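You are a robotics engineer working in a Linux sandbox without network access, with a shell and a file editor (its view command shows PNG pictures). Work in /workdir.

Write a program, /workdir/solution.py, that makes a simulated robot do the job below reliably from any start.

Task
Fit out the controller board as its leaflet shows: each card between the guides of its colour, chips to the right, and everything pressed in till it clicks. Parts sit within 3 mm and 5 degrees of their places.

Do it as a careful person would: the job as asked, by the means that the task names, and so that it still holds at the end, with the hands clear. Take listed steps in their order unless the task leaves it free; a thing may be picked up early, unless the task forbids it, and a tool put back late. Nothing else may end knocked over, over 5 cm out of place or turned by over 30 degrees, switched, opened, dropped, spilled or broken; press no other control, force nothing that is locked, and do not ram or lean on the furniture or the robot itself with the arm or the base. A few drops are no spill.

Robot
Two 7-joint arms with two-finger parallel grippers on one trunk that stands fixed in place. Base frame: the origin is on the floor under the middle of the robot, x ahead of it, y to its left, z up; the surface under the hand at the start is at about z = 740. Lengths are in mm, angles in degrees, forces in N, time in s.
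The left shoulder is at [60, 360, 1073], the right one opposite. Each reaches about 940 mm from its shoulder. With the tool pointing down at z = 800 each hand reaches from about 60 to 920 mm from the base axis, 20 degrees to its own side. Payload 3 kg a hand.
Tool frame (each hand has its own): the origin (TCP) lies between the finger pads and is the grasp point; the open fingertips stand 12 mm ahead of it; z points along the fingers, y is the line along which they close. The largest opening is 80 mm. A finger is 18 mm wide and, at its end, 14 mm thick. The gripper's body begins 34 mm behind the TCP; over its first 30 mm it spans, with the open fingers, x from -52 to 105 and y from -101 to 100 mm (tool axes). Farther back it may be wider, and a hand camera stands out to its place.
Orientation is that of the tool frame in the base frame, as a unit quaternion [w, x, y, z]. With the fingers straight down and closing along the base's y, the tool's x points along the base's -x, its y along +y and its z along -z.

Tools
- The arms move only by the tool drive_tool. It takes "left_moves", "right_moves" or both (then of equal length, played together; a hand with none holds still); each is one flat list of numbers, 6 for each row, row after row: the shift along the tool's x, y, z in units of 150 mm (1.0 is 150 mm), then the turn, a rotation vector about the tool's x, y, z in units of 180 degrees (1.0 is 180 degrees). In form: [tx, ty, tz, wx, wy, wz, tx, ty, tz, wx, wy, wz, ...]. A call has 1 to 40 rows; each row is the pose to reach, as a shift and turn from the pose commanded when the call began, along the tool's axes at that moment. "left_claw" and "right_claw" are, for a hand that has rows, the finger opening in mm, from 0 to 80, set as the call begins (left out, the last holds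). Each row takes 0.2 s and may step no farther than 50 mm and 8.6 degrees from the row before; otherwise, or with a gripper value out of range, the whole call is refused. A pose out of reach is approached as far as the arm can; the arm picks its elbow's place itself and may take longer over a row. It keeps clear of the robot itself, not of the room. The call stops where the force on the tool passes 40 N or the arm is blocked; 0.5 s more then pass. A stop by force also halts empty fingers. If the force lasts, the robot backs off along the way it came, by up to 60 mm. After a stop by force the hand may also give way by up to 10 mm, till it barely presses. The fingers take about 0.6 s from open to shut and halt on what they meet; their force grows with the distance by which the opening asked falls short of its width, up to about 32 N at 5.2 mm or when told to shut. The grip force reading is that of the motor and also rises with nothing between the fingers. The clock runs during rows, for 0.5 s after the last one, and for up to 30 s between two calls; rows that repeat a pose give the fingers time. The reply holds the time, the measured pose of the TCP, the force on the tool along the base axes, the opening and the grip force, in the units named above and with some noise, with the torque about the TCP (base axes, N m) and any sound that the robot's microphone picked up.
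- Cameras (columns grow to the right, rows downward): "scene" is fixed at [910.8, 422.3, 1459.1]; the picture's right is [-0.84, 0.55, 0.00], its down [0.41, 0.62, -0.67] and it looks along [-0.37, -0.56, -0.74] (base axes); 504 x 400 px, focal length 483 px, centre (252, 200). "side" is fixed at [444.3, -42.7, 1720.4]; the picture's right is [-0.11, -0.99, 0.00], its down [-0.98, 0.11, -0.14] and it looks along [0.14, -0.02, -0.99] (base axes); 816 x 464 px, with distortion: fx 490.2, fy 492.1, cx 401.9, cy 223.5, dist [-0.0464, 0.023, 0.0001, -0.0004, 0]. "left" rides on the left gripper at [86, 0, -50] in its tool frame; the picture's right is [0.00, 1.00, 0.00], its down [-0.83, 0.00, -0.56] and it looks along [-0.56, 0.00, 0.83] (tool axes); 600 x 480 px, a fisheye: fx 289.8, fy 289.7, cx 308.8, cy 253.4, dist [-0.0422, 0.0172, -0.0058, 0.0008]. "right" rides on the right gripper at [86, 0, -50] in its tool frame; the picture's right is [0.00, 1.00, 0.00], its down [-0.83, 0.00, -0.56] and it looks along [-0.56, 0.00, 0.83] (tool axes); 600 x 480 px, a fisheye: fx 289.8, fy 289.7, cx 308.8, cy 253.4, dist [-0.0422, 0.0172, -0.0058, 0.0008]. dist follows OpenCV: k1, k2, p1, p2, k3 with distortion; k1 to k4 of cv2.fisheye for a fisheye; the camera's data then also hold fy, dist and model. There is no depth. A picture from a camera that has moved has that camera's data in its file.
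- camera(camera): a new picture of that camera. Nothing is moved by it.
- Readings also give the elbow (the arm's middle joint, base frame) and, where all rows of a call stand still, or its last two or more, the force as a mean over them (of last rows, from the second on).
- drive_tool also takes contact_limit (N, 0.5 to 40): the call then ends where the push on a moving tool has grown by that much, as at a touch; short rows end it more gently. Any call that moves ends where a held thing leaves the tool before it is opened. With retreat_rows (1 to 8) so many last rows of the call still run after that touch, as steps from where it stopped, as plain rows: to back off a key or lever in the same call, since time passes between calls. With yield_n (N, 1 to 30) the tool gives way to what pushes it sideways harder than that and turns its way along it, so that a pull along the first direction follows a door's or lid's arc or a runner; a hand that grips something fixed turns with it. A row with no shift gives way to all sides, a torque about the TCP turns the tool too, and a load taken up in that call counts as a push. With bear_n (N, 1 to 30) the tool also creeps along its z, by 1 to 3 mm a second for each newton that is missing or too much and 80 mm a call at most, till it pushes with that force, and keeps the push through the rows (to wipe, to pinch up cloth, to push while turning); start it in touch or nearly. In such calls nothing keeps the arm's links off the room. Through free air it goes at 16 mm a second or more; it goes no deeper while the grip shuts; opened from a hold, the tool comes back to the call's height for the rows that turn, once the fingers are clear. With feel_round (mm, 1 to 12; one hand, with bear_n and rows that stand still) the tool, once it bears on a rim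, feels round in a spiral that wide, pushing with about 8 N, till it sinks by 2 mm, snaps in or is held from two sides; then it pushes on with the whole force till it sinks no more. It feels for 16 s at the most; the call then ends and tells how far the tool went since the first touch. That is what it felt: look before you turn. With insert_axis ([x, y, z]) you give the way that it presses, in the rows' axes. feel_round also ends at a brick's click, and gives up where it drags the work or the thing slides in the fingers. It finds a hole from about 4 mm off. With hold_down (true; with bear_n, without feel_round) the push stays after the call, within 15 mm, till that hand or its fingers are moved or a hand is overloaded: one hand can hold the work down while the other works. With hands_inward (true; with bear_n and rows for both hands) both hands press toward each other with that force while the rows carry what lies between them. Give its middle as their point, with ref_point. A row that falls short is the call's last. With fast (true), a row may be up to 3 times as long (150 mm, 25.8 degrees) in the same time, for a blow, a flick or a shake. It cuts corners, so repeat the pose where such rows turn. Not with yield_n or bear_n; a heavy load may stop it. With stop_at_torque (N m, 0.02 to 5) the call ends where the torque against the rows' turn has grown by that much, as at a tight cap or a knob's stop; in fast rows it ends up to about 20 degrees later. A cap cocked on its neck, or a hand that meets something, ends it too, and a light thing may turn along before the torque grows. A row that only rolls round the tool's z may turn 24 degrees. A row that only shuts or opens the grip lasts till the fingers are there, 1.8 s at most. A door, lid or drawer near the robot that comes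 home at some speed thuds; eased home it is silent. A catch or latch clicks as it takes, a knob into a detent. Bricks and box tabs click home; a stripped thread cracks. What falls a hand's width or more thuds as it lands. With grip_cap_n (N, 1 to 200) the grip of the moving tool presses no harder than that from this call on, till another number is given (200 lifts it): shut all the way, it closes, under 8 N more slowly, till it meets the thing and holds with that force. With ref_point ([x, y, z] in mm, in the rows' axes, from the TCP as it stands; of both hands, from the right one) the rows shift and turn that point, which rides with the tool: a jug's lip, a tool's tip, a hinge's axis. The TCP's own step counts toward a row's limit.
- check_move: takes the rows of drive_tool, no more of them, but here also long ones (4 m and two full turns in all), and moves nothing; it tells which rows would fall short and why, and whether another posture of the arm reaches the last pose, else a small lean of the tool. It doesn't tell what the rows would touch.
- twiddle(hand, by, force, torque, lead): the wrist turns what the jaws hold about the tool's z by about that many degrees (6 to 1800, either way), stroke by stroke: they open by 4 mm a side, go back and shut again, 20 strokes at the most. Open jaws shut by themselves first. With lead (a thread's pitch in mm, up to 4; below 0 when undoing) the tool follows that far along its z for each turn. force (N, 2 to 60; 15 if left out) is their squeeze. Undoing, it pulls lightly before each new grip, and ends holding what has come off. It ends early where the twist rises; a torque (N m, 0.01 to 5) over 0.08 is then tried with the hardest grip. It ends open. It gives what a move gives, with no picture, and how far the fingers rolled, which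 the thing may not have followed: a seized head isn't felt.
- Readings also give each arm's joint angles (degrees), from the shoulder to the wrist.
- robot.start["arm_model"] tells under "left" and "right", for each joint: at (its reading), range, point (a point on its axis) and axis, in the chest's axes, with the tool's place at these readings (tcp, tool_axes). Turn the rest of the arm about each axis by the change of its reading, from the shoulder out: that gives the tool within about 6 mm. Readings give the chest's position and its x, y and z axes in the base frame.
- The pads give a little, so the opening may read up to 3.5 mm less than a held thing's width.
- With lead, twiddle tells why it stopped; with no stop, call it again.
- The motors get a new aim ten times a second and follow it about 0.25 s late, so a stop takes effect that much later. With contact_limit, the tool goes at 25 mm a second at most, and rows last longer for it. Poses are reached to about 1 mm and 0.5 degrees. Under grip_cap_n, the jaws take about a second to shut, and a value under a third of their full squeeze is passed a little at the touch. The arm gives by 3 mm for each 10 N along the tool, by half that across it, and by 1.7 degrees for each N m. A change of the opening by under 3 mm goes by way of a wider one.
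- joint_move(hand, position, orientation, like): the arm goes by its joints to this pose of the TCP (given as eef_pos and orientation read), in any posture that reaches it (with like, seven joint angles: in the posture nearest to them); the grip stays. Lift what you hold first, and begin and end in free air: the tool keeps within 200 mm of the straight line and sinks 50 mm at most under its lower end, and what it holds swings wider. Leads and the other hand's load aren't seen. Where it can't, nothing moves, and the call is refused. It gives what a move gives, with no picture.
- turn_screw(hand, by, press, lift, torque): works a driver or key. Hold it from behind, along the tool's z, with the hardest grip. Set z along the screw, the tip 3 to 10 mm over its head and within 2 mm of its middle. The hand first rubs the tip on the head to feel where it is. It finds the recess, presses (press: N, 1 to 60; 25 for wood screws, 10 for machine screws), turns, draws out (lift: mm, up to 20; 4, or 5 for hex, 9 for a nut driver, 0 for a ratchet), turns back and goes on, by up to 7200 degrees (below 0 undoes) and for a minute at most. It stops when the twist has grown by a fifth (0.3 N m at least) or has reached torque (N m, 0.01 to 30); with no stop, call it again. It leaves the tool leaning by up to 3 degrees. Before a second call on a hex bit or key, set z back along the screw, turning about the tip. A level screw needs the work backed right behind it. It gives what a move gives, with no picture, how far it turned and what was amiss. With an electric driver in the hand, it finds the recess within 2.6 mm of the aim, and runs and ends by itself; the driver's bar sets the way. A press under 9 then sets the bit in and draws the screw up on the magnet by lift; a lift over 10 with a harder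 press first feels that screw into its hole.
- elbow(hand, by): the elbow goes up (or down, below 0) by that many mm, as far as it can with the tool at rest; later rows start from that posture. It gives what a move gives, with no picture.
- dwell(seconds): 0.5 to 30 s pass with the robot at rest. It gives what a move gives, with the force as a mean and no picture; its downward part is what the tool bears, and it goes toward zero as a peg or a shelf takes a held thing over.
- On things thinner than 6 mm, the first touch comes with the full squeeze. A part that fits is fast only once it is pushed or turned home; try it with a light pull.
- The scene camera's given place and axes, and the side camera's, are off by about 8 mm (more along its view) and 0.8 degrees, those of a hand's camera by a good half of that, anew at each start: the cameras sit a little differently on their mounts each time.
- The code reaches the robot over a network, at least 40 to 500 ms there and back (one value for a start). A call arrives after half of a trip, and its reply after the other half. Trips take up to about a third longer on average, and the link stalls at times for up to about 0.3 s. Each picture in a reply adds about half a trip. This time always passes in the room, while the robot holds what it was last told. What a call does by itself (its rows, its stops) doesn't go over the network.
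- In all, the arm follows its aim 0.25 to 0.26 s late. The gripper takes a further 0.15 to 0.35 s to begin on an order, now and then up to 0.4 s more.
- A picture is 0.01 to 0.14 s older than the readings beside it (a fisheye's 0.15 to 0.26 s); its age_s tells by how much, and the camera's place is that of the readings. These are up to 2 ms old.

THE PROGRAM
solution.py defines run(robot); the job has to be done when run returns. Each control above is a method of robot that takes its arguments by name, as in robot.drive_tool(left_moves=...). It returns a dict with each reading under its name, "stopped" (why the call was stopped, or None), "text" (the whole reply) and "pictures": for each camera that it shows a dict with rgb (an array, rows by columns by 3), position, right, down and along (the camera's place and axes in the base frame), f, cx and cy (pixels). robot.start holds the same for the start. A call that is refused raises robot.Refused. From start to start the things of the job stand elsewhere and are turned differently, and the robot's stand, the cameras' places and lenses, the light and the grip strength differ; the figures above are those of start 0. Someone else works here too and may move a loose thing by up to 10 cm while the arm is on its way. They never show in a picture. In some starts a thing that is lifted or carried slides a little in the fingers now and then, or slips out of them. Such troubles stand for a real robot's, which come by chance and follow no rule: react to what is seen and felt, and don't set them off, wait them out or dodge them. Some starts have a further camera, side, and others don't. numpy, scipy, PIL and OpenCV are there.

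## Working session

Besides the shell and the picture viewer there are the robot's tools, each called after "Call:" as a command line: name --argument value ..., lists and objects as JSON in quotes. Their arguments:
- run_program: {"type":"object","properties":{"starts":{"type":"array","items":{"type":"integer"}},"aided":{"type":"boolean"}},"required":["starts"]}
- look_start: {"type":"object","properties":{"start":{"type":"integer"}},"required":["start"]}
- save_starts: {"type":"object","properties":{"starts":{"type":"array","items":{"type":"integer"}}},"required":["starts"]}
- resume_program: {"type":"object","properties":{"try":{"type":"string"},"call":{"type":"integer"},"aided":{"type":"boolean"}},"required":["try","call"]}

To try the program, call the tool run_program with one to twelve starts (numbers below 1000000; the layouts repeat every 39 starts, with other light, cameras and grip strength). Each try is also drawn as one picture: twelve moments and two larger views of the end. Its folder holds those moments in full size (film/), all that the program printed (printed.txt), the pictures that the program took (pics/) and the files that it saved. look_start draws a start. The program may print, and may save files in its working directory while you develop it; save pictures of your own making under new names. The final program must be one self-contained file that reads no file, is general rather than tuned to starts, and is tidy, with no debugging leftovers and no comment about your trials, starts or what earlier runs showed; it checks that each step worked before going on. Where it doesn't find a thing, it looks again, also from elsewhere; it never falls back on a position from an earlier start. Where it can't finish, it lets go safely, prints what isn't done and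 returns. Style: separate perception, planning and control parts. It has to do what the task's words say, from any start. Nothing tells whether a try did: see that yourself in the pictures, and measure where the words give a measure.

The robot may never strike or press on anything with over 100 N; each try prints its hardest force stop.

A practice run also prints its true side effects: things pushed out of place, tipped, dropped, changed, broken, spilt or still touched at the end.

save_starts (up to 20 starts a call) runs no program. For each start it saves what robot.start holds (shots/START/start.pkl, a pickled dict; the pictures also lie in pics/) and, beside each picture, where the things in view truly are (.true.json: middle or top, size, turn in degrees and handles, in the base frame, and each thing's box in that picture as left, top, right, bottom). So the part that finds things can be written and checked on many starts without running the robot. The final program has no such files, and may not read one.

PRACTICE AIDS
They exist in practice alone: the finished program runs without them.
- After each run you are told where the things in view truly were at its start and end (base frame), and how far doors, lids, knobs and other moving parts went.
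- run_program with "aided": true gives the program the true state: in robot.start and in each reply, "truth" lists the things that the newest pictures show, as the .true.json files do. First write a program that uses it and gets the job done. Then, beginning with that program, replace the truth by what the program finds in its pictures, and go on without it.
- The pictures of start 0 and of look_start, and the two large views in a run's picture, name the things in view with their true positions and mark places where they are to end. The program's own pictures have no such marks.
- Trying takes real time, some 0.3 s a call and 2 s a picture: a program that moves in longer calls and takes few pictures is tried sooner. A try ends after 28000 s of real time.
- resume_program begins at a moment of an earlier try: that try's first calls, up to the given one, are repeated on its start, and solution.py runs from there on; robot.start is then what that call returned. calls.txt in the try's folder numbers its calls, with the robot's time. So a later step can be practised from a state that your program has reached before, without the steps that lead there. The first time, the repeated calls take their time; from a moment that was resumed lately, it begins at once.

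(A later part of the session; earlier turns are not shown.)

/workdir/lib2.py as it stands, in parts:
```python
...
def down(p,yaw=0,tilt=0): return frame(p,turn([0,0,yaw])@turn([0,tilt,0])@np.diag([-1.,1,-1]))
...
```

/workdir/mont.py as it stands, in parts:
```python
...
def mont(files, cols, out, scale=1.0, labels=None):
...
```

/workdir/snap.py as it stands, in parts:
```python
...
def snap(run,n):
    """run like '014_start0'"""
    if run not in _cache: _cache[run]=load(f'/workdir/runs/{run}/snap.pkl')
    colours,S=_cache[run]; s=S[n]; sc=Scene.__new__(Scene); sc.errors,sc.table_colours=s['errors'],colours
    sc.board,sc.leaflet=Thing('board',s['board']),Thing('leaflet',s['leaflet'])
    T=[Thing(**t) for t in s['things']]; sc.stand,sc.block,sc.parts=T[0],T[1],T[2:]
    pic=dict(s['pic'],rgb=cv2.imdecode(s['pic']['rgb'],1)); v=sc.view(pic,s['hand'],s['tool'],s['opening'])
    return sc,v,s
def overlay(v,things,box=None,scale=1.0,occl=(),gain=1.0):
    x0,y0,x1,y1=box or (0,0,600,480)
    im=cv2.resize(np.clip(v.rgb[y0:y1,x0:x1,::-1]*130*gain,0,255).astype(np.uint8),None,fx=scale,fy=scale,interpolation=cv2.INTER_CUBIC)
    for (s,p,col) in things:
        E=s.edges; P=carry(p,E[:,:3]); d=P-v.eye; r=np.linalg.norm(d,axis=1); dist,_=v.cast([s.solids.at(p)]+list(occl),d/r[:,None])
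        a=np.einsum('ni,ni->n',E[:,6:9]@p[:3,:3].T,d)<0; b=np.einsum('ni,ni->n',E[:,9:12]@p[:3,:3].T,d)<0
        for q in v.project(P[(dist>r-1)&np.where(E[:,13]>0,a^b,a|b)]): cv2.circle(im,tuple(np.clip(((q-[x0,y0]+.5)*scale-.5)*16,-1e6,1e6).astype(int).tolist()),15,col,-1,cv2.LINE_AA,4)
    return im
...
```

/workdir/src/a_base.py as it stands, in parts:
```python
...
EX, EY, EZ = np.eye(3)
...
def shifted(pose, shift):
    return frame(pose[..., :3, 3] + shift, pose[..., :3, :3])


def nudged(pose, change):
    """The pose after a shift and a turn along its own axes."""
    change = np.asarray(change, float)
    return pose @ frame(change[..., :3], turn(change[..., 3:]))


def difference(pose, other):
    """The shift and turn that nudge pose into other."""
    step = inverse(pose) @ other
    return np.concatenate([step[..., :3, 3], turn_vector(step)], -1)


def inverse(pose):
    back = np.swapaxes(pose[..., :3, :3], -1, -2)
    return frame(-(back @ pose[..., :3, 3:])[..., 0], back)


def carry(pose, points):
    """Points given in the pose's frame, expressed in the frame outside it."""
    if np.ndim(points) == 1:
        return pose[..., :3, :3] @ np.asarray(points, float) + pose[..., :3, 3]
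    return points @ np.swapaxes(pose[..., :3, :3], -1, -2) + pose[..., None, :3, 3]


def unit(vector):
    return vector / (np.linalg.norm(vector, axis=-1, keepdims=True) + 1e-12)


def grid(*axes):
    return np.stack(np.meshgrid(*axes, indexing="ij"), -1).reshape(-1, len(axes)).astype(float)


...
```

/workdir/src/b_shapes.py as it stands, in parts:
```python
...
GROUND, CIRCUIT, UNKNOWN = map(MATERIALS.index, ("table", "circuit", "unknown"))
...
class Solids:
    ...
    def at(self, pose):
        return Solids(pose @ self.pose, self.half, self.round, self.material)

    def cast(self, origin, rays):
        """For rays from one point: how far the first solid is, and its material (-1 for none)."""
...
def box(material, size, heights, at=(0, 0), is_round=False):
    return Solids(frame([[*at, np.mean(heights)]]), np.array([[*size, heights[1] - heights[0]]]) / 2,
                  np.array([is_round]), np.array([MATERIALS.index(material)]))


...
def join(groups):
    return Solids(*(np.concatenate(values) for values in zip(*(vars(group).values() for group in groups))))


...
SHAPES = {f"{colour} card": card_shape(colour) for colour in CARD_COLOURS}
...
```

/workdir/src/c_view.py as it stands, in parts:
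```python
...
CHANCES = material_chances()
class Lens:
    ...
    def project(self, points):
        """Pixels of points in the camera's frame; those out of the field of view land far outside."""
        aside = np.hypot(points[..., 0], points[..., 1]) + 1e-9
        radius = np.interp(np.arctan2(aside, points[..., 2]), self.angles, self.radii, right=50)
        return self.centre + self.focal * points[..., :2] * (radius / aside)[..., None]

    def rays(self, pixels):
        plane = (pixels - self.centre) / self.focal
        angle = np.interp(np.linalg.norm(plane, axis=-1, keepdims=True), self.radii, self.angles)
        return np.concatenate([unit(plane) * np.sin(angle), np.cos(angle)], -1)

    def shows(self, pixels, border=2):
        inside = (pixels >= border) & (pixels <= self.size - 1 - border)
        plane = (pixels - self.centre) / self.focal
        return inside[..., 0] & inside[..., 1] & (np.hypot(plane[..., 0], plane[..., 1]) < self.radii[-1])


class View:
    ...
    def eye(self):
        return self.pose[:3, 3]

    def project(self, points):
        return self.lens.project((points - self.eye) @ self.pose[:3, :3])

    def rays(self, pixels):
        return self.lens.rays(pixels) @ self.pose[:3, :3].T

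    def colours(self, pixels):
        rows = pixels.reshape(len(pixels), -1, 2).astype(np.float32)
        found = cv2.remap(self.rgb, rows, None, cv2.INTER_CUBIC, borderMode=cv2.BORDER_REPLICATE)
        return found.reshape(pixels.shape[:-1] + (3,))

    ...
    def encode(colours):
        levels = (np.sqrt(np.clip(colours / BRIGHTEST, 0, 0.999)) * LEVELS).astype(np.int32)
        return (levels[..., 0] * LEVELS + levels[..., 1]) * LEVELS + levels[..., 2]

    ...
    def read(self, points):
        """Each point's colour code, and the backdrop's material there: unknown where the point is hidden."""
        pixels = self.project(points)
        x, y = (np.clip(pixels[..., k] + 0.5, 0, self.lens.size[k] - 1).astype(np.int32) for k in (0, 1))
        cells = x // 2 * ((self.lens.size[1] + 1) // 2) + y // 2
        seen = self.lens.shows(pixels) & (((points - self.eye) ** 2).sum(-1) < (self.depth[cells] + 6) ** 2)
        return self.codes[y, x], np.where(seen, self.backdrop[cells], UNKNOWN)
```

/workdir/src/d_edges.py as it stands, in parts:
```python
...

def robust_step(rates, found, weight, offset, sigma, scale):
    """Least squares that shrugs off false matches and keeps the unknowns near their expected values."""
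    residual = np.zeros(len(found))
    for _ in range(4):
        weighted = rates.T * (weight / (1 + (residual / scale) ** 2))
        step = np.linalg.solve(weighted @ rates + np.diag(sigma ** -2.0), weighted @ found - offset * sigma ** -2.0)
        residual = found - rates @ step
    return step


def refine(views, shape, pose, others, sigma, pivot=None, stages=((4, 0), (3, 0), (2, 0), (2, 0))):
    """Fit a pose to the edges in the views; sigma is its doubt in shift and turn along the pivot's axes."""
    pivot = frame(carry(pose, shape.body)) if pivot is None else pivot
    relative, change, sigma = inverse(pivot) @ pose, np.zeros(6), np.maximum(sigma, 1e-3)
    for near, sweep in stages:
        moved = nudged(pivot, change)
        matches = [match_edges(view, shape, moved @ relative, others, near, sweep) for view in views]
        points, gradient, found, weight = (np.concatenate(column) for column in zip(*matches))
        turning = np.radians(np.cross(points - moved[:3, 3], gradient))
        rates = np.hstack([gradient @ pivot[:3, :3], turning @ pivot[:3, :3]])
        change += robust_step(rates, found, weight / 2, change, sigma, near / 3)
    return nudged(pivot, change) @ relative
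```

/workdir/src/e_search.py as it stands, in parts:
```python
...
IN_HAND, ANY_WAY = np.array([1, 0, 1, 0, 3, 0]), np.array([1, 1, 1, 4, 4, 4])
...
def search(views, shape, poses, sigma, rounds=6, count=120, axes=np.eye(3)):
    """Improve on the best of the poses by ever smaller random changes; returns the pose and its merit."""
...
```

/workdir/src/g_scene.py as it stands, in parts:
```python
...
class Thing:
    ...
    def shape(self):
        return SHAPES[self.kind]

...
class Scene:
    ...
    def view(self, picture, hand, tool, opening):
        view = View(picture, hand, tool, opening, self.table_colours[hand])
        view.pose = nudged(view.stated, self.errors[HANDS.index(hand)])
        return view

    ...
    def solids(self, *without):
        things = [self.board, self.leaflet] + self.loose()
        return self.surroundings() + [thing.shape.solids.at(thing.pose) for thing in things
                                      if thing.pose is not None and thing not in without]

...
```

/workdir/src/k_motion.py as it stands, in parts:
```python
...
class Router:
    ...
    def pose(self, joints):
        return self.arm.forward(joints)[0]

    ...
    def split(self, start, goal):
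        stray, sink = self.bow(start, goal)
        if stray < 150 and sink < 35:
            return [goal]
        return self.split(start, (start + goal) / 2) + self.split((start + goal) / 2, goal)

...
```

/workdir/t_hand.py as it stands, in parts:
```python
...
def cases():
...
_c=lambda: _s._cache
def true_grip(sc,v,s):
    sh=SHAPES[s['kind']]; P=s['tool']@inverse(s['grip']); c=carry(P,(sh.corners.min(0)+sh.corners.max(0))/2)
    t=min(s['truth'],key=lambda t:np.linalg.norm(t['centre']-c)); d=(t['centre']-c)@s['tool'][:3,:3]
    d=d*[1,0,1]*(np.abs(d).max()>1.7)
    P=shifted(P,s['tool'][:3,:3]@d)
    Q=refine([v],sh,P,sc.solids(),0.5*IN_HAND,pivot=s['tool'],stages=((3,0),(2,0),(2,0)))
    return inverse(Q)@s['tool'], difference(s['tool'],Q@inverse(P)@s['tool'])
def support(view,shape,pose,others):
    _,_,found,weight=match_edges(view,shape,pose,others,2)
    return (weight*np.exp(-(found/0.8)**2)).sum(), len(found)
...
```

View /workdir/v/a.png

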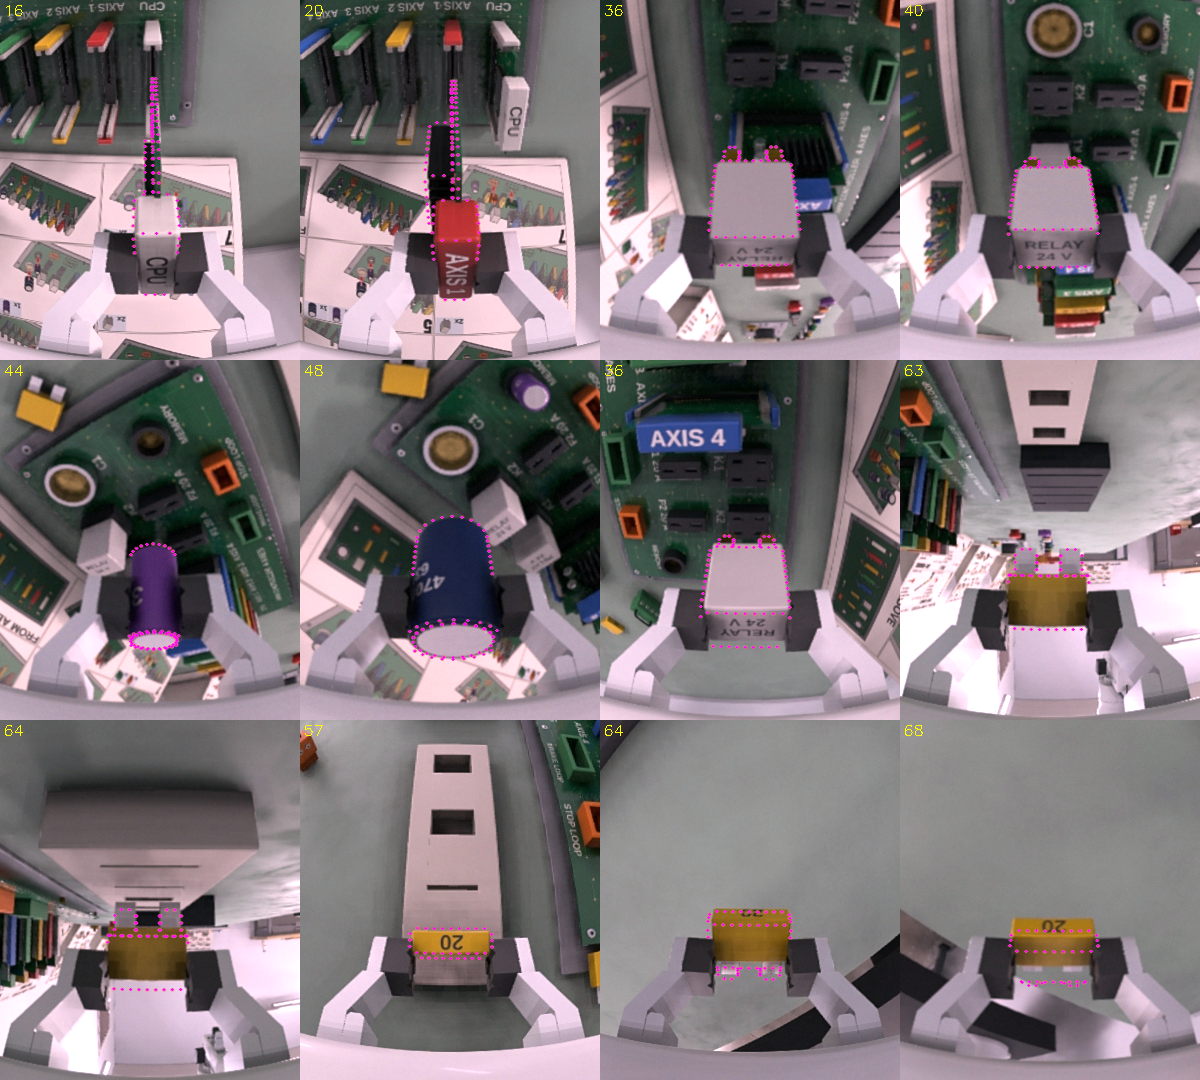

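```bash
cd /workdir && cat > t_hand2.py <<'EOF'
from t_hand import *
def est(sc,v,sh,tool,grip,back,fav,down):
    others=[box("unknown",(3000,3000),(100,101)).at(tool)] if back else sc.solids()
    best=None
    for slide in (0,2,4,6,8):
        P=shifted(tool@inverse(grip),slide*down)
        Q=refine([v],sh,P,others,0.7*IN_HAND,tool,stages=((4,0),(3,0),(2,0)))
        su,n=support(v,sh,Q,others); su*= (fav if slide==0 else 1)
        if best is None or su>best[0]: best=(su,Q,su/max(n,1))
    return inverse(best[1])@tool,best[2]
if __name__=='__main__':
    C=cases(); rng=np.random.default_rng(0); R={}
    for run,n in C:
        sc,v,s=snap(run,n); g,d=true_grip(sc,v,s); sh=SHAPES[s['kind']]; tool=s['tool']; P=tool@inverse(g)
        for slide in (0,rng.uniform(2,7)):
            ch=np.array([rng.normal()*(0.8 if slide else 0.4),0,-slide+rng.normal()*.3,0,rng.normal()*(1.5 if slide else .5),0])
            B=nudged(tool,ch)@inverse(g)
            for back,fav in ((0,1.15),(1,1.15),(1,1.4)):
                e,q=est(sc,v,sh,tool,inverse(B)@tool,back,fav,tool[:3,2])
                E=tool@inverse(e); foot=(carry(E,0*EZ)-carry(P,0*EZ))@tool[:3,:3]
                R.setdefault((back,fav,slide>0,s['kind'].split()[-1]),[]).append([foot[0],foot[2],difference(g,e)[4],q,n,int(run.split('start')[1])])
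    for k in sorted(R):
        r=np.array(R[k]); bad=(np.abs(r[:,:3])>[1.5,1.5,3]).any(1)
        print(k,len(r),'med',np.median(np.abs(r[:,:3]),0),'bad',bad.sum(),'minq %.2f'%r[:,3].min(),[f'{int(x[5])}:{int(x[4])}' for x in r[bad][:5]])
EOF
time python t_hand2.py
```

```text
(0, 1.15, False, 'capacitor') 12 med [0.16 0.14 0.18] bad 2 minq 0.14 ['456:48', '456:49']
(0, 1.15, False, 'card') 68 med [0.66 0.29 0.44] bad 26 minq 0.05 ['0:24', '0:25', '0:29', '0:32', '434:17']
(0, 1.15, False, 'cell') 12 med [0.35 0.16 0.36] bad 0 minq 0.19 []
(0, 1.15, False, 'fuse') 71 med [0.2  0.23 0.51] bad 3 minq 0.02 ['434:65', '437:57', '444:86']
(0, 1.15, False, 'plug') 20 med [0.24 0.14 0.49] bad 3 minq 0.04 ['0:91', '0:92', '444:106']
(0, 1.15, False, 'relay') 28 med [0.21 0.17 0.35] bad 0 minq 0.10 []
(0, 1.15, True, 'capacitor') 12 med [0.36 0.64 0.36] bad 3 minq 0.11 ['444:73', '456:48', '456:49']
(0, 1.15, True, 'card') 68 med [1.24 1.76 0.91] bad 45 minq 0.05 ['0:16', '0:17', '0:24', '0:25', '0:28']
(0, 1.15, True, 'cell') 12 med [0.49 0.49 0.43] bad 0 minq 0.19 []
(0, 1.15, True, 'fuse') 71 med [0.68 0.8  0.83] bad 17 minq 0.07 ['0:60', '0:65', '434:60', '434:61', '434:67']
(0, 1.15, True, 'plug') 20 med [0.65 0.81 0.84] bad 5 minq 0.03 ['0:91', '0:92', '434:82', '436:77', '444:106']
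(0, 1.15, True, 'relay') 28 med [0.74 0.47 0.65] bad 3 minq 0.07 ['434:36', '444:65', '456:17']
(1, 1.15, False, 'capacitor') 12 med [0.2  0.13 0.12] bad 1 minq 0.10 ['456:49']
(1, 1.15, False, 'card') 68 med [0.73 0.29 0.48] bad 25 minq 0.09 ['0:24', '0:29', '0:32', '434:17', '434:20']
(1, 1.15, False, 'cell') 12 med [0.3  0.14 0.44] bad 0 minq 0.20 []
(1, 1.15, False, 'fuse') 71 med [0.26 0.28 0.45] bad 5 minq 0.01 ['434:65', '434:71', '436:65', '437:56', '444:82']
(1, 1.15, False, 'plug') 20 med [0.31 0.2  0.33] bad 4 minq 0.04 ['0:91', '0:92', '434:83', '444:106']
(1, 1.15, False, 'relay') 28 med [0.25 0.14 0.33] bad 0 minq 0.07 []
(1, 1.15, True, 'capacitor') 12 med [0.31 0.62 0.7 ] bad 2 minq 0.08 ['456:48', '456:49']
(1, 1.15, True, 'card') 68 med [1.7  1.7  0.91] bad 51 minq 0.09 ['0:16', '0:17', '0:21', '0:24', '0:25']
(1, 1.15, True, 'cell') 12 med [0.69 0.41 0.71] bad 0 minq 0.16 []
(1, 1.15, True, 'fuse') 71 med [0.69 0.91 1.06] bad 28 minq 0.02 ['0:60', '0:65', '0:75', '434:60', '434:61']
(1, 1.15, True, 'plug') 20 med [0.69 0.86 0.67] bad 5 minq 0.03 ['0:91', '0:92', '434:82', '437:77', '444:106']
(1, 1.15, True, 'relay') 28 med [0.59 0.52 0.67] bad 5 minq 0.05 ['434:37', '434:41', '444:53', '444:65', '456:17']
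(1, 1.4, False, 'capacitor') 12 med [0.27 0.13 0.11] bad 0 minq 0.12 []
(1, 1.4, False, 'card') 68 med [0.7  0.23 0.48] bad 21 minq 0.11 ['0:29', '434:17', '434:20', '434:21', '434:24']
(1, 1.4, False, 'cell') 12 med [0.3  0.14 0.44] bad 0 minq 0.24 []
(1, 1.4, False, 'fuse') 71 med [0.26 0.22 0.37] bad 1 minq 0.01 ['444:82']
(1, 1.4, False, 'plug') 20 med [0.31 0.17 0.33] bad 2 minq 0.05 ['0:91', '0:92']
(1, 1.4, False, 'relay') 28 med [0.25 0.14 0.33] bad 0 minq 0.08 []
(1, 1.4, True, 'capacitor') 12 med [0.36 0.78 0.7 ] bad 3 minq 0.08 ['444:73', '456:48', '456:49']
(1, 1.4, True, 'card') 68 med [1.48 3.26 1.16] bad 62 minq 0.09 ['0:16', '0:17', '0:20', '0:21', '0:24']
(1, 1.4, True, 'cell') 12 med [0.56 0.44 0.84] bad 0 minq 0.19 []
(1, 1.4, True, 'fuse') 71 med [0.68 0.91 1.2 ] bad 29 minq 0.02 ['0:60', '0:65', '0:75', '434:60', '434:61']
(1, 1.4, True, 'plug') 20 med [0.69 0.86 0.62] bad 5 minq 0.03 ['0:91', '0:92', '434:82', '437:77', '444:106']
(1, 1.4, True, 'relay') 28 med [0.72 0.57 0.8 ] bad 7 minq 0.05 ['0:37', '434:37', '434:41', '436:37', '444:53']
real	0m43.802s
user	0m44.103s
sys	0m0.147s
```

```bash
cd /workdir && python - <<'EOF'
s=open('src/d_edges.py').read()
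old=s[:s.index('def robust_step')]
new='''class Edges:
    """The visible edge points of a shape, and how much the picture looks like each one along its normal."""

    def __init__(self, view, shape, pose, others, reach):
        edges, rotation, solids = shape.edges, pose[:3, :3], others + [shape.solids.at(pose)]
        points = carry(pose, edges[:, :3])
        sight = points - view.eye
        first, second = (np.einsum("ni,ni->n", edges[:, k:k + 3] @ rotation.T, sight) < 0 for k in (6, 9))
        keep = np.where(edges[:, 13] > 0, first ^ second, first | second) & view.lens.shows(view.project(points), 6)
        keep[keep] = view.cast(solids, unit(sight[keep]))[0] > np.linalg.norm(sight[keep], axis=1) - 1
        self.points, self.rows = points[keep], np.arange(keep.sum())
        if len(self.rows) < 4:
            return
        pixels = view.project(self.points)
        motion = np.stack([view.project(self.points + 0.01 * axis) - pixels for axis in np.eye(3)], -1) / 0.01
        along = unit(np.einsum("nij,nj->ni", motion, edges[keep, 3:6] @ rotation.T))
        self.normal = along[:, ::-1] * [1, -1]
        self.gradient = np.einsum("ni,nij->nj", self.normal, motion)
        offsets = np.arange(-2 * reach - 5, 2 * reach + 6) / 2
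        line = pixels[:, None] + offsets[:, None] * self.normal[:, None]
        profile = view.colours(line[:, :, None] + np.array([-0.7, 0.7])[:, None] * along[:, None, None]).mean(2)
        self.slope = np.linalg.norm(profile[:, 5:-3] - profile[:, 3:-5], axis=-1)
        contrast = self.slope / (np.linalg.norm(profile[:, 4:-4], axis=-1) + 0.4)
        beside = view.rays(np.vstack([pixels - 1.5 * self.normal, pixels + 1.5 * self.normal]))
        sides = view.cast(solids, beside)[1].reshape(2, -1, 1)
        chance = np.where(sides == UNKNOWN, 0.6, CHANCES[view.encode(profile), sides])
        fitting = (chance[0, :, :-8] + 0.1) * (chance[1, :, 8:] + 0.1) * np.where(sides[0] == sides[1], 0.4, 1)
        self.strength, self.offsets = contrast / (contrast + 0.1) * fitting, offsets[4:-4]

    def rates(self, pivot, centre):
        """How many pixels each point moves across its edge for shifts and turns along the pivot's axes."""
        turning = np.radians(np.cross(self.points - centre, self.gradient))
        return np.hstack([self.gradient @ pivot[:3, :3], turning @ pivot[:3, :3]])

    def support(self, across):
        """For each set of offsets, how well the picture bears it out."""
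        columns = np.rint(2 * (across - self.offsets[0])).astype(int).clip(0, len(self.offsets) - 1)
        return self.strength[self.rows, columns].sum(1)

    def match(self, near, sweep):
        """How many pixels off each edge is found, and a weight. The outline first slides by up to sweep pixels."""
        rows, slope = self.rows, self.slope
        shifts = grid(*[np.arange(-sweep, sweep + 1)] * 2)
        across = shifts[np.linalg.norm(shifts, axis=1) <= sweep] @ self.normal.T
        expected = across[self.support(across).argmax()]
        crest = (slope[:, 1:-1] >= slope[:, :-2]) & (slope[:, 1:-1] > slope[:, 2:])
        worth = crest * self.strength[:, 1:-1] * np.exp(-((self.offsets[1:-1] - expected[:, None]) / near) ** 2)
        best = worth.argmax(1) + 1
        before, top, after = (slope[rows, best + k] for k in (-1, 0, 1))
        found = self.offsets[best] + np.clip((after - before) / (4 * (2 * top - before - after) + 1e-6), -0.25, 0.25)
        return found, self.strength[rows, best] * (worth.max(1) > 0.01) * (np.abs(found - expected) <= near)


'''
s=s.replace(old,new)
old=s[s.index("        matches = [match_edges"):s.index("        change += robust_step")]
new='''        seen = [Edges(view, shape, moved @ relative, others, near + sweep) for view in views]
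        matches = [(edges.rates(pivot, moved[:3, 3]), *edges.match(near, sweep)) for edges in seen if len(edges.rows) > 3]
        if not matches:
            break
        rates, found, weight = map(np.concatenate, zip(*matches))
'''
s=s.replace(old,new)
open('src/d_edges.py','w').write(s)
EOF
sed -i 's/^    _,_,found,weight=match_edges(view,shape,pose,others,2)/    found,weight=Edges(view,shape,pose,others,2).match(2,0)/' t_hand.py
cat > t_hand2.py <<'EOF'
from t_hand import *
from scipy.ndimage import gaussian_filter1d
CH=grid(np.arange(-2.4,2.5,0.4),np.arange(-.6,.7,.3),np.arange(-1.2,9,0.4),[0],np.arange(-6,7,1.5),[0])
def est(sc,v,sh,tool,grip,back,k,jump,down):
    others=[box("unknown",(3000,3000),(100,101)).at(tool)] if back else sc.solids()
    P=tool@inverse(grip); E=Edges(v,sh,P,others,28)
    if len(E.rows)<4: return grip,0
    sup=E.support(CH@E.rates(tool,tool[:3,3]).T)
    still=(CH[:,0]/0.7)**2+(CH[:,2]/0.7)**2+(CH[:,4]/1)**2
    slid=(CH[:,0]/1.2)**2+((CH[:,2]-4)/4)**2+(CH[:,4]/2.5)**2+jump
    b=(sup-k*np.minimum(still,slid)).argmax()
    Q=nudged(tool,CH[b])@inverse(grip)
    return inverse(Q)@tool,sup[b]/len(E.rows)
if __name__=='__main__':
    C=cases(); rng=np.random.default_rng(0); R={}
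    for run,n in C:
        sc,v,s=snap(run,n); g,d=true_grip(sc,v,s); sh=SHAPES[s['kind']]; tool=s['tool']; P=tool@inverse(g)
        for slide in (0,rng.uniform(2,7)):
            ch=np.array([rng.normal()*(0.8 if slide else 0.4),0,-slide+rng.normal()*.3,0,rng.normal()*(1.5 if slide else .5),0])
            B=nudged(tool,ch)@inverse(g)
            for par in ((0,.1,4),(1,.1,4),(0,.25,3),(1,.25,3)):
                e,q=est(sc,v,sh,tool,inverse(B)@tool,*par,tool[:3,2])
                E=tool@inverse(e); foot=(carry(E,0*EZ)-carry(P,0*EZ))@tool[:3,:3]
                R.setdefault((par,slide>0,s['kind'].split()[-1]),[]).append([foot[0],foot[2],difference(g,e)[4],q,n,int(run.split('start')[1])])
    for k in sorted(R):
        r=np.array(R[k]); bad=(np.abs(r[:,:3])>[2,2,4]).any(1)
        print(k,len(r),'med',np.median(np.abs(r[:,:3]),0),'bad',bad.sum(),'minq %.2f'%r[:,3].min(),[f'{int(x[5])}:{int(x[4])}' for x in r[bad][:5]])
EOF
time python t_hand2.py
```

```text
((0, 0.1, 4), False, 'capacitor') 12 med [0.56 0.62 0.18] bad 2 minq 0.25 ['456:48', '456:49']
((0, 0.1, 4), False, 'card') 68 med [2.34 1.6  1.34] bad 43 minq 0.18 ['0:17', '0:20', '0:21', '0:24', '0:28']
((0, 0.1, 4), False, 'cell') 12 med [0.64 0.62 0.57] bad 0 minq 0.41 []
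((0, 0.1, 4), False, 'fuse') 71 med [0.61 0.57 0.9 ] bad 8 minq 0.19 ['434:64', '434:65', '434:71', '436:65', '437:53']
((0, 0.1, 4), False, 'plug') 20 med [0.99 1.12 1.57] bad 8 minq 0.10 ['0:88', '0:91', '0:92', '434:82', '436:77']
((0, 0.1, 4), False, 'relay') 28 med [0.54 0.35 0.55] bad 2 minq 0.25 ['456:16', '456:40']
((0, 0.1, 4), True, 'capacitor') 12 med [0.78 0.61 1.21] bad 2 minq 0.22 ['456:48', '456:49']
((0, 0.1, 4), True, 'card') 68 med [3.5  1.44 1.5 ] bad 43 minq 0.16 ['0:16', '0:20', '0:21', '0:28', '0:29']
((0, 0.1, 4), True, 'cell') 12 med [1.12 0.74 1.19] bad 1 minq 0.24 ['0:52']
((0, 0.1, 4), True, 'fuse') 71 med [1.   0.81 1.55] bad 20 minq 0.16 ['434:60', '434:61', '434:64', '434:65', '434:66']
((0, 0.1, 4), True, 'plug') 20 med [1.44 1.14 1.25] bad 5 minq 0.10 ['0:88', '0:92', '444:102', '444:105', '444:106']
((0, 0.1, 4), True, 'relay') 28 med [0.71 0.47 0.75] bad 1 minq 0.15 ['444:53']
((0, 0.25, 3), False, 'capacitor') 12 med [0.67 0.57 0.18] bad 2 minq 0.25 ['456:48', '456:49']
((0, 0.25, 3), False, 'card') 68 med [1.67 1.33 0.79] bad 33 minq 0.18 ['0:17', '0:20', '0:21', '0:28', '434:20']
((0, 0.25, 3), False, 'cell') 12 med [0.51 0.5  0.51] bad 0 minq 0.41 []
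((0, 0.25, 3), False, 'fuse') 71 med [0.39 0.34 0.51] bad 6 minq 0.18 ['434:64', '434:65', '434:71', '436:65', '437:53']
((0, 0.25, 3), False, 'plug') 20 med [0.62 0.49 0.61] bad 6 minq 0.10 ['0:88', '0:91', '0:92', '434:82', '437:76']
((0, 0.25, 3), False, 'relay') 28 med [0.34 0.31 0.3 ] bad 1 minq 0.23 ['456:40']
((0, 0.25, 3), True, 'capacitor') 12 med [0.74 0.74 0.94] bad 2 minq 0.21 ['456:48', '456:49']
((0, 0.25, 3), True, 'card') 68 med [2.17 0.95 1.21] bad 35 minq 0.16 ['0:16', '0:20', '0:21', '0:28', '0:29']
((0, 0.25, 3), True, 'cell') 12 med [1.05 0.68 0.92] bad 1 minq 0.24 ['0:52']
((0, 0.25, 3), True, 'fuse') 71 med [0.89 0.82 1.11] bad 16 minq 0.15 ['434:60', '434:61', '434:65', '434:71', '436:60']
((0, 0.25, 3), True, 'plug') 20 med [1.16 1.   1.07] bad 4 minq 0.10 ['0:88', '0:92', '444:105', '444:106']
((0, 0.25, 3), True, 'relay') 28 med [0.7  0.4  0.63] bad 1 minq 0.15 ['444:53']
((1, 0.1, 4), False, 'capacitor') 12 med [1.15 0.89 0.14] bad 3 minq 0.15 ['436:48', '456:48', '456:49']
((1, 0.1, 4), False, 'card') 68 med [2.37 1.33 1.16] bad 42 minq 0.22 ['0:20', '0:21', '0:24', '0:28', '0:29']
((1, 0.1, 4), False, 'cell') 12 med [0.86 0.61 0.51] bad 0 minq 0.28 []
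((1, 0.1, 4), False, 'fuse') 71 med [0.63 0.53 0.96] bad 11 minq 0.05 ['0:66', '434:57', '434:64', '434:65', '434:71']
((1, 0.1, 4), False, 'plug') 20 med [1.05 0.94 0.91] bad 7 minq 0.09 ['0:91', '0:92', '434:78', '434:83', '436:77']
((1, 0.1, 4), False, 'relay') 28 med [0.89 0.56 0.55] bad 4 minq 0.10 ['436:41', '437:37', '456:16', '456:40']
((1, 0.1, 4), True, 'capacitor') 12 med [0.8  1.1  1.21] bad 4 minq 0.12 ['0:56', '437:49', '456:48', '456:49']
((1, 0.1, 4), True, 'card') 68 med [2.52 1.14 0.93] bad 36 minq 0.18 ['0:16', '0:20', '0:21', '0:28', '0:29']
((1, 0.1, 4), True, 'cell') 12 med [1.23 0.83 1.22] bad 2 minq 0.18 ['434:48', '436:44']
((1, 0.1, 4), True, 'fuse') 71 med [1.03 1.02 1.76] bad 26 minq 0.06 ['0:75', '434:56', '434:57', '434:60', '434:61']
((1, 0.1, 4), True, 'plug') 20 med [1.15 1.05 1.93] bad 5 minq 0.07 ['0:91', '0:92', '444:101', '444:105', '444:106']
((1, 0.1, 4), True, 'relay') 28 med [0.77 0.48 0.86] bad 3 minq 0.11 ['434:36', '437:37', '444:53']
((1, 0.25, 3), False, 'capacitor') 12 med [0.75 0.57 0.14] bad 2 minq 0.15 ['456:48', '456:49']
((1, 0.25, 3), False, 'card') 68 med [1.5  0.78 0.79] bad 32 minq 0.21 ['0:20', '0:21', '0:28', '434:20', '434:21']
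((1, 0.25, 3), False, 'cell') 12 med [0.5  0.5  0.52] bad 0 minq 0.28 []
((1, 0.25, 3), False, 'fuse') 71 med [0.37 0.39 0.53] bad 5 minq 0.02 ['434:64', '434:65', '434:71', '436:53', '436:65']
((1, 0.25, 3), False, 'plug') 20 med [0.45 0.41 0.64] bad 5 minq 0.08 ['0:91', '0:92', '434:83', '437:77', '444:106']
((1, 0.25, 3), False, 'relay') 28 med [0.49 0.33 0.3 ] bad 2 minq 0.09 ['437:37', '456:40']
((1, 0.25, 3), True, 'capacitor') 12 med [0.74 0.94 0.51] bad 4 minq 0.12 ['0:56', '437:49', '456:48', '456:49']
((1, 0.25, 3), True, 'card') 68 med [1.55 1.01 0.89] bad 31 minq 0.18 ['0:16', '0:20', '0:28', '0:29', '434:21']
((1, 0.25, 3), True, 'cell') 12 med [1.11 0.73 0.92] bad 0 minq 0.18 []
((1, 0.25, 3), True, 'fuse') 71 med [0.95 1.07 1.48] bad 23 minq 0.06 ['0:75', '434:57', '434:60', '434:61', '434:65']
((1, 0.25, 3), True, 'plug') 20 med [0.88 0.74 1.25] bad 2 minq 0.07 ['0:92', '444:105']
((1, 0.25, 3), True, 'relay') 28 med [0.71 0.43 0.75] bad 2 minq 0.11 ['436:41', '444:53']
real	0m22.287s
user	0m43.744s
sys	0m0.146s
```

```bash
cd /workdir && cat > t_h3.py <<'EOF'
from t_hand2 import *
ims=[];lab=[]
for a in sys.argv[1:]:
    st,n=a.split(':'); sc,v,s=snap('015_start'+st,int(n)); g,d=true_grip(sc,v,s); sh=SHAPES[s['kind']]; tool=s['tool']
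    e,q=est(sc,v,sh,tool,g,0,.25,3,None)
    ims.append(overlay(v,[(sh,tool@inverse(g),YEL),(sh,tool@inverse(e),MAG)],(235,190,385,430),2.0,gain=1.2)); lab.append(a+str(difference(g,e)[[0,2,4]].round(1)))
mont(ims,4,'v/a.png',labels=lab)
EOF
python t_h3.py 456:48 0:20 0:28 434:65 0:91 434:82 456:40 437:53
```

```text
(no output)
```

View /workdir/v/a.png

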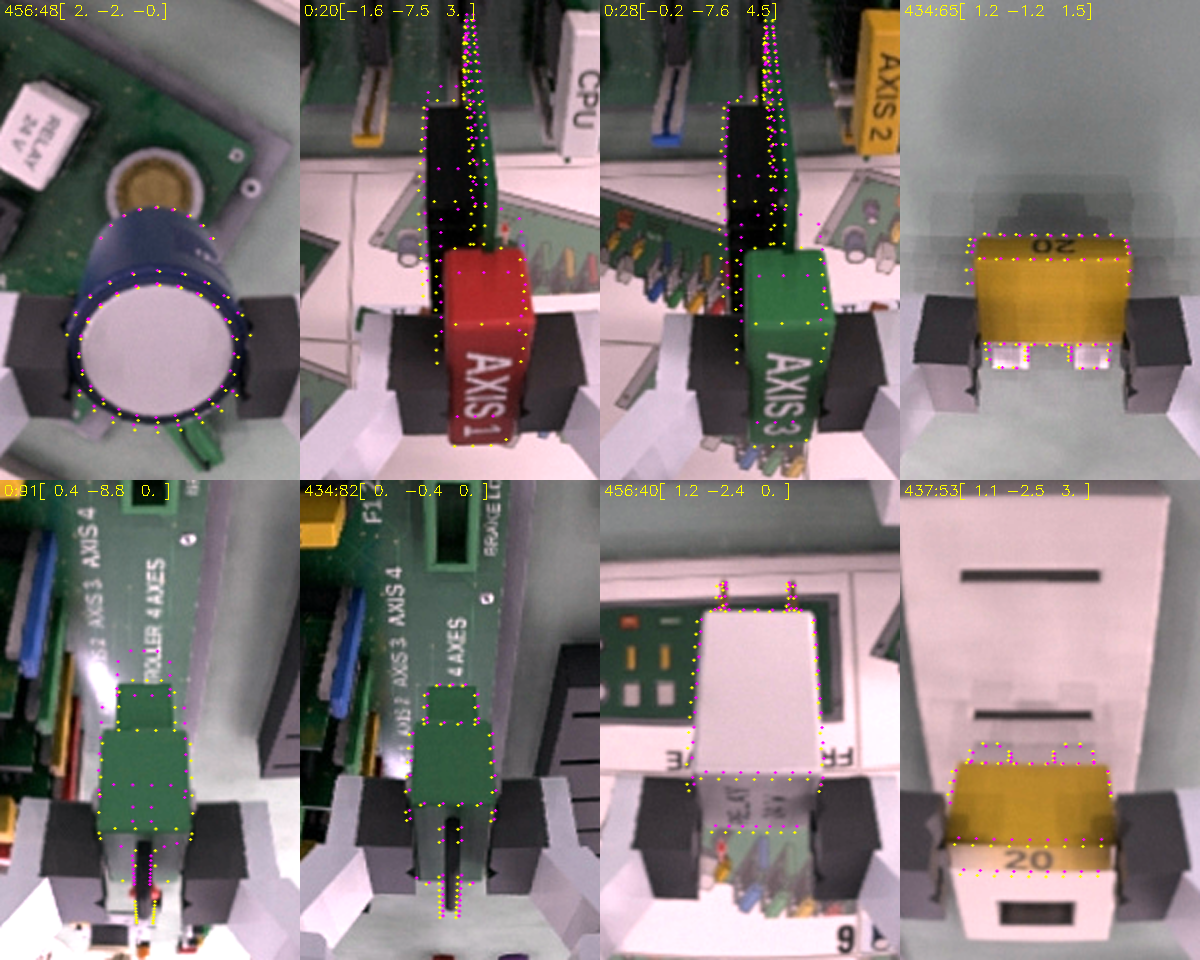

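```bash
cd /workdir && cat > t_hand2.py <<'EOF'
from t_hand import *
AB=grid(np.arange(0,9,0.35),np.arange(0,9,0.35)); AB=AB[AB.sum(1)<10]
PL=grid([-.4,0,.4],[-.5,0,.5],[-.4,0,.4],[0],[-1.5,0,1.5],[0])
def est(sc,v,sh,tool,grip,k,jump,reg,down):
    others=sc.solids()
    P=tool@inverse(grip); E=Edges(v,sh,P,others,28)
    if len(E.rows)<4: return grip,0
    S=np.pad(AB@np.array([down,-tool[2,:3]])*[1,0,1],((0,0),(0,3)))
    rates=E.rates(tool,tool[:3,3]).T
    sup=np.max([E.support((S+p)@rates) for p in PL],0)
    if reg:
        pts,nor,own,seen=sh.patches
        W=carry(P,pts); vis=v.cast([sh.solids.at(P)]+others,unit(W-v.eye))[0]>np.linalg.norm(W-v.eye,axis=1)-.5
        px=v.project(W[vis]+(S[:,:3]@tool[:3,:3].T)[:,None]).round().astype(int).clip(0,[599,479])
        sup=sup+reg*CHANCES[v.codes[px[...,1],px[...,0]],own[vis]].mean(1)
    b=(sup-k*AB.sum(1)-jump*(AB>0).sum(1)).argmax()
    return inverse(nudged(tool,S[b])@inverse(grip))@tool,sup[b]/len(E.rows)
def pick_down(run,n):
    S=_c()[run][1]
    while S[n-1]['kind']: n-=1
    return -S[n]['tool'][2,:3]
from t_hand import _c
if __name__=='__main__':
    C=cases(); rng=np.random.default_rng(0); R={}
    for run,n in C:
        sc,v,s=snap(run,n); g,d=true_grip(sc,v,s); sh=SHAPES[s['kind']]; tool=s['tool']; P=tool@inverse(g); down=pick_down(run,n)
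        turned=down@-tool[2,:3]<0.9
        for mode,way in (('none',0*down),('pick',down),('now',-tool[2,:3])):
            sl=rng.uniform(2,7)*way*[1,0,1]; big=mode!='none'
            ch=np.array([rng.normal()*(0.6 if big else 0.4),0,rng.normal()*.3,0,rng.normal()*(1.5 if big else .5),0]); ch[:3]-=sl
            B=nudged(tool,ch)@inverse(g)
            for par in ((.15,.5,0),(.15,.5,10),(.3,1,20),(.15,1,20)):
                e,q=est(sc,v,sh,tool,inverse(B)@tool,*par,down)
                E=tool@inverse(e); foot=(carry(E,0*EZ)-carry(P,0*EZ)); f0=carry(B,0*EZ)-carry(P,0*EZ)
                R.setdefault((par,'turned' if turned else 'same',mode),[]).append([np.hypot(*foot[:2]),foot[2],np.hypot(*f0[:2]),q,n,int(run.split('start')[1])])
    for k in sorted(R):
        r=np.array(R[k]); bad=(np.abs(r[:,:2])>[2.5,3]).any(1)
        print(k,len(r),'med',np.median(np.abs(r[:,:3]),0),'max',np.abs(r[:,:3]).max(0),'bad',bad.sum(),[f'{int(x[5])}:{int(x[4])}' for x in r[bad][:4]])
EOF
time python t_hand2.py
```

```text
((0.15, 0.5, 0), 'same', 'none') 186 med [0.39 0.29 0.38] max [ 1.88 10.24  1.88] bad 11 ['0:17', '0:29', '437:25', '437:29']
((0.15, 0.5, 0), 'same', 'now') 186 med [0.77 0.67 0.77] max [5.48 6.22 5.48] bad 30 ['0:21', '0:28', '0:33', '434:17']
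((0.15, 0.5, 0), 'same', 'pick') 186 med [0.79 0.64 0.81] max [5.7  6.91 5.7 ] bad 41 ['0:21', '0:25', '0:28', '0:29']
((0.15, 0.5, 0), 'turned', 'none') 25 med [0.28 0.29 0.27] max [1.98 8.08 1.05] bad 3 ['434:71', '436:65', '444:82']
((0.15, 0.5, 0), 'turned', 'now') 25 med [0.63 0.77 0.63] max [3.35 4.89 3.71] bad 2 ['444:24', '444:82']
((0.15, 0.5, 0), 'turned', 'pick') 25 med [0.57 0.43 4.96] max [4.22 5.41 8.28] bad 5 ['0:82', '434:71', '444:24', '444:82']
((0.15, 0.5, 10), 'same', 'none') 186 med [0.38 0.33 0.38] max [ 1.88 10.24  1.88] bad 15 ['0:20', '0:21', '0:29', '0:91']
((0.15, 0.5, 10), 'same', 'now') 186 med [0.77 0.64 0.77] max [5.48 6.33 5.48] bad 29 ['0:20', '0:21', '0:28', '0:33']
((0.15, 0.5, 10), 'same', 'pick') 186 med [0.8  0.62 0.81] max [5.18 6.56 5.7 ] bad 34 ['0:21', '0:25', '0:28', '0:29']
((0.15, 0.5, 10), 'turned', 'none') 25 med [1.02 0.98 0.27] max [2.33 8.55 1.05] bad 11 ['434:57', '434:70', '434:71', '436:53']
((0.15, 0.5, 10), 'turned', 'now') 25 med [0.92 1.09 0.63] max [3.35 4.45 3.71] bad 4 ['434:57', '436:52', '444:24', '444:82']
((0.15, 0.5, 10), 'turned', 'pick') 25 med [0.94 0.43 4.96] max [4.44 5.07 8.28] bad 4 ['434:71', '444:24', '444:82', '456:57']
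((0.15, 1, 20), 'same', 'none') 186 med [0.38 0.29 0.38] max [1.88 9.19 1.88] bad 15 ['0:20', '0:21', '0:29', '0:91']
((0.15, 1, 20), 'same', 'now') 186 med [0.74 0.67 0.77] max [5.48 6.33 5.48] bad 34 ['0:20', '0:21', '0:28', '0:33']
((0.15, 1, 20), 'same', 'pick') 186 med [0.8  0.73 0.81] max [5.18 7.05 5.7 ] bad 37 ['0:21', '0:25', '0:28', '0:29']
((0.15, 1, 20), 'turned', 'none') 25 med [1.17 3.91 0.27] max [2.68 8.55 1.05] bad 13 ['434:57', '434:70', '434:71', '436:52']
((0.15, 1, 20), 'turned', 'now') 25 med [1.22 1.37 0.63] max [3.35 5.07 3.71] bad 7 ['434:57', '434:70', '436:52', '437:64']
((0.15, 1, 20), 'turned', 'pick') 25 med [1.16 0.43 4.96] max [3.49 5.07 8.28] bad 6 ['434:71', '444:24', '444:65', '444:82']
((0.3, 1, 20), 'same', 'none') 186 med [0.38 0.25 0.38] max [1.88 9.19 1.88] bad 6 ['0:91', '0:92', '434:82', '434:83']
((0.3, 1, 20), 'same', 'now') 186 med [0.77 0.68 0.77] max [5.48 6.22 5.48] bad 37 ['0:21', '0:28', '0:33', '434:16']
((0.3, 1, 20), 'same', 'pick') 186 med [0.8  0.72 0.81] max [5.18 7.05 5.7 ] bad 41 ['0:21', '0:25', '0:28', '0:29']
((0.3, 1, 20), 'turned', 'none') 25 med [1.02 0.42 0.27] max [2.56 8.55 1.05] bad 9 ['434:57', '434:71', '436:53', '436:65']
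((0.3, 1, 20), 'turned', 'now') 25 med [1.22 1.37 0.63] max [3.35 5.07 3.71] bad 6 ['434:57', '436:52', '437:64', '444:24']
((0.3, 1, 20), 'turned', 'pick') 25 med [1.29 0.43 4.96] max [4.96 5.07 8.28] bad 7 ['0:66', '0:82', '434:71', '444:24']
real	1m5.714s
user	1m3.745s
sys	0m0.288s
```

```bash
cd /workdir && sed -n '/PICK #300/,/PICK #338/p' runs/015_start0/log.txt | cut -c1-170; echo; grep -h -B1 "feel8" runs/015_start{434,436,437,444,456}/log.txt | cut -c1-170 | head -50; grep -h -A8 "PLACE.*loosely" runs/015_start456/log.txt | cut -c1-150 | head -24
```

```text
PICK #300 fuse [390.,50.,744.5] right w29 open43 tilt50 cost22.0
    #301 467s r drive [389.2,49.3,863.2] F[-1.1,0.8,-0.2] w43.4 
    v61 track fuse [-0.6,0.2,-0.] [-0.,-0.3,0.] g0.92
    #307 474s r grope4 [397.7,50.3,755.2] F[-0.6,0.5,-0.4] w43.4 
    #308 476s r drive [397.3,49.9,755.2] F[0.3,-0.2,0.2] w28.1 
    v62 TRUE [0.7,0.,0.] tilt 90 vs 90
  PLACE #312 slot tool[574.9,-157.3,772.9] tilt40 rel43
    v63 TRUE [-0.5,0.1,2.] tilt 3 vs 0
    v63 inhand [0.,0.,0.] g0.73
    v63 track block [0.7,-0.,-0.] [-0.,-0.,-0.1] g0.89
    v64 TRUE [1.4,0.4,4.1] tilt 1 vs 0
    v64 inhand [0.,0.,0.] g0.64
    #321 490s r grope3 [575.,-157.2,786.3] F[0.5,-0.2,0.2] w27.7 the force on the tool changed by as much as was as
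    #322 494s r feel8/3 [575.7,-158.7,776.4] F[0.4,-0.7,1.5] w27.7 first touch: [-0.1, -1.4, -9.8] it sank and bears again, or is held from two sides
    #323 496s r grope12 [575.6,-158.8,785.4] F[0.3,0.,-0.4] w27.7 
    v65 TRUE [1.7,-0.5,3.7] tilt 1 vs 0
    v65 inhand [0.,0.,0.] g0.63
    #327 499s r grope3 [575.6,-157.6,785.6] F[0.2,0.,1.] w27.7 the force on the tool changed by as much as was as
    #328 517s r feel8/4 [576.3,-158.2,775.9] F[-3.1,-0.5,7.7] w27.7 first touch: [0.5, -0.5, -0.6] 
    #329 518s r grope12 [576.3,-158.5,783.6] F[0.5,-0.2,0.1] w27.7 
    v66 TRUE [-0.2,0.2,4.] tilt 2 vs 0
    v66 inhand [0.,0.,0.] g0.66
    #333 521s r grope3 [575.4,-157.2,784.7] F[0.2,0.1,-0.5] w27.7 the force on the tool changed by as much as was as
    #334 539s r feel8/6 [569.6,-155.6,775.4] F[0.3,-6.,9.3] w27.8 first touch: [-6.1, 1.8, -0.4] 
    #335 541s r drive [569.6,-155.6,775.4] F[-0.3,-0.4,-0.3] w43.0 
PICK #338 fuse [575.5,-146.6,765.] left w9 open23 tilt35 cost9.1

    #286 480s r grope3 [574.6,-242.9,773.1] F[0.3,0.2,0.5] w28.1 the force on the tool changed by as much as was as
    #287 497s r feel8/3 [576.3,-240.,772.8] F[-3.5,3.3,7.4] w28.1 first touch: [1.5, 2.7, -0.1] 
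--
    #65 126s r grope3 [862.9,-57.9,802.4] F[3.9,2.2,-2.6] w20.7 the force on the tool changed by as much as was as
    #66 143s r feel8/3 [864.4,-56.5,795.1] F[0.2,-0.2,0.2] w20.6 first touch: [1.5, 1.1, -6.1] heard: snap it sank and bears again, or is held from two sides
--
    #193 337s r grope3 [861.5,-105.4,816.5] F[2.4,1.7,-1.3] w19.9 the force on the tool changed by as much as was as
    #194 351s r feel8/3 [861.6,-106.2,808.6] F[-1.4,-0.2,-0.6] w19.9 first touch: [0.0, -1.0, -6.2] heard: snap it sank and bears again, or is held from two sides
  PLACE #57 loosely tool[861.8,-58.1,801.8] tilt30 rel35
    v16 TRUE [0.4,0.2,-0.] tilt 0 vs 0
    v16 inhand [0.,0.,0.] g0.00
    v17 TRUE [0.6,-0.2,0.5] tilt 0 vs 0
    v17 inhand [0.,0.,0.] g0.98
    #65 126s r grope3 [862.9,-57.9,802.4] F[3.9,2.2,-2.6] w20.7 the force on the tool changed by as much as was as
    #66 143s r feel8/3 [864.4,-56.5,795.1] F[0.2,-0.2,0.2] w20.6 first touch: [1.5, 1.1, -6.1] heard: snap it sank and bears again, or is held from tw
    #67 144s r drive [864.3,-56.4,795.1] F[0.2,0.5,-0.7] w34.9 
PICK #69 white card [605.2,87.6,821.4] left w13 open22 tilt10 cost7.2
--
  PLACE #186 loosely tool[861.6,-105.1,814.9] tilt15 rel35
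    v40 TRUE [-0.1,0.2,1.2] tilt 1 vs 0
    v40 inhand [0.,0.,0.] g0.00
    v41 TRUE [-0.2,-0.,1.7] tilt 1 vs 0
    v41 inhand [0.,0.,0.] g0.95
    #193 337s r grope3 [861.5,-105.4,816.5] F[2.4,1.7,-1.3] w19.9 the force on the tool changed by as much as was as
    #194 351s r feel8/3 [861.6,-106.2,808.6] F[-1.4,-0.2,-0.6] w19.9 first touch: [0.0, -1.0, -6.2] heard: snap it sank and bears again, or is held fr
    #195 353s r drive [862.2,-105.8,808.8] F[0.3,-1.4,-0.1] w34.7 
PICK #197 memory cell [596.8,-50.2,757.] right w17 open31 tilt5 cost4.4
```

```bash
cd /workdir && python - <<'EOF'
import re,glob
from collections import defaultdict
R=defaultdict(list)
for f in sorted(glob.glob('runs/015_start*/log.txt')):
    L=open(f).read().split('\n'); kind=None; tgt=None
    for i,l in enumerate(L):
        if l.startswith('PICK'): kind=re.match(r'PICK #\d+ (.*?) \[',l).group(1).split()[-1]; tgt=None
        m=re.match(r'  PLACE #\d+ (\w+) tool(\[.*?\]) tilt(\d+)',l)
        if m: way,tgt,tilt=m.group(1),eval(m.group(2)),m.group(3)
        m=re.search(r'grope3 (\[.*?\])',l)
        if m and tgt:
            z=eval(m.group(1))[2]-tgt[2]; s=f'{z:.0f}'+('*' if 'snap' in l else '')
            m2=re.search(r'feel\S+ (\[.*?\])',L[i+1])
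            if m2: s+=f'>{eval(m2.group(1))[2]-tgt[2]:.0f}'+('*' if 'snap' in L[i+1] else '')
            if len(R[kind,way])<32: R[kind,way].append(s)
for k in R: print(k,' '.join(R[k]))
EOF
grep -h -o "feel.*" runs/015_start*/log.txt | sed 's/.*\] //' | sort | uniq -c; ls runs/015_start0; grep -n "feel_round" runs/015_start0/calls.txt | head -2 | cut -c1-400
```

```text
('card', 'home') 0* 1>0* 6>0* 0* 1>-0* -0* 0* 0* 0* 0* 6>0* 19>0* 0* 0* -0* -0* -0* -0* 1>0* 0* 6>0* 1* 0* 0* 0* 0* 0* 7>-0* 7>0* 0*
('relay', 'home') 10>6 9>0* 10>0* 9>0* 9>0* 8>0* 9>-0* 8>-0* 9>0* 9>0*
('cell', 'home') 10>0* 10>-0* 0* 9>0* 0* 10>0*
('capacitor', 'home') 6>0* 9>-0* 9>0* 10>-0* 7>1* 10>-0*
('fuse', 'table') 0 -0 4 4 4 -0 -0 -0 0 0 5 4 4 6 6 6 6 6 6 6 6 6 6 6 6 6 6 6 6 6 6 6
('fuse', 'slot') 13>4 13>3 12>2 2>2 -0 0 -1 0 -0 0 1 -0
('fuse', 'home') 9>-0* 9>-1* 6>-0* 9>0* 9>-0* 8>-0* 8>-0* 9>0* 9>0* 8>0*
('fuse', 'loosely') 1>-6
('plug', 'home') 9>-0* 6>0* 10>0* 8>-0* 6>0* 10>0* 6>0* 8>-0* 8>0* 8>0*
('relay', 'table') 0 0
('relay', 'loosely') 1>-7* 2>-6*
      3 
     50 heard: snap it sank and bears again, or is held from two sides
      3 it sank and bears again, or is held from two sides
calls.txt
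film
film.png
log.txt
pics
printed.txt
snap.pkl
solution.py
```

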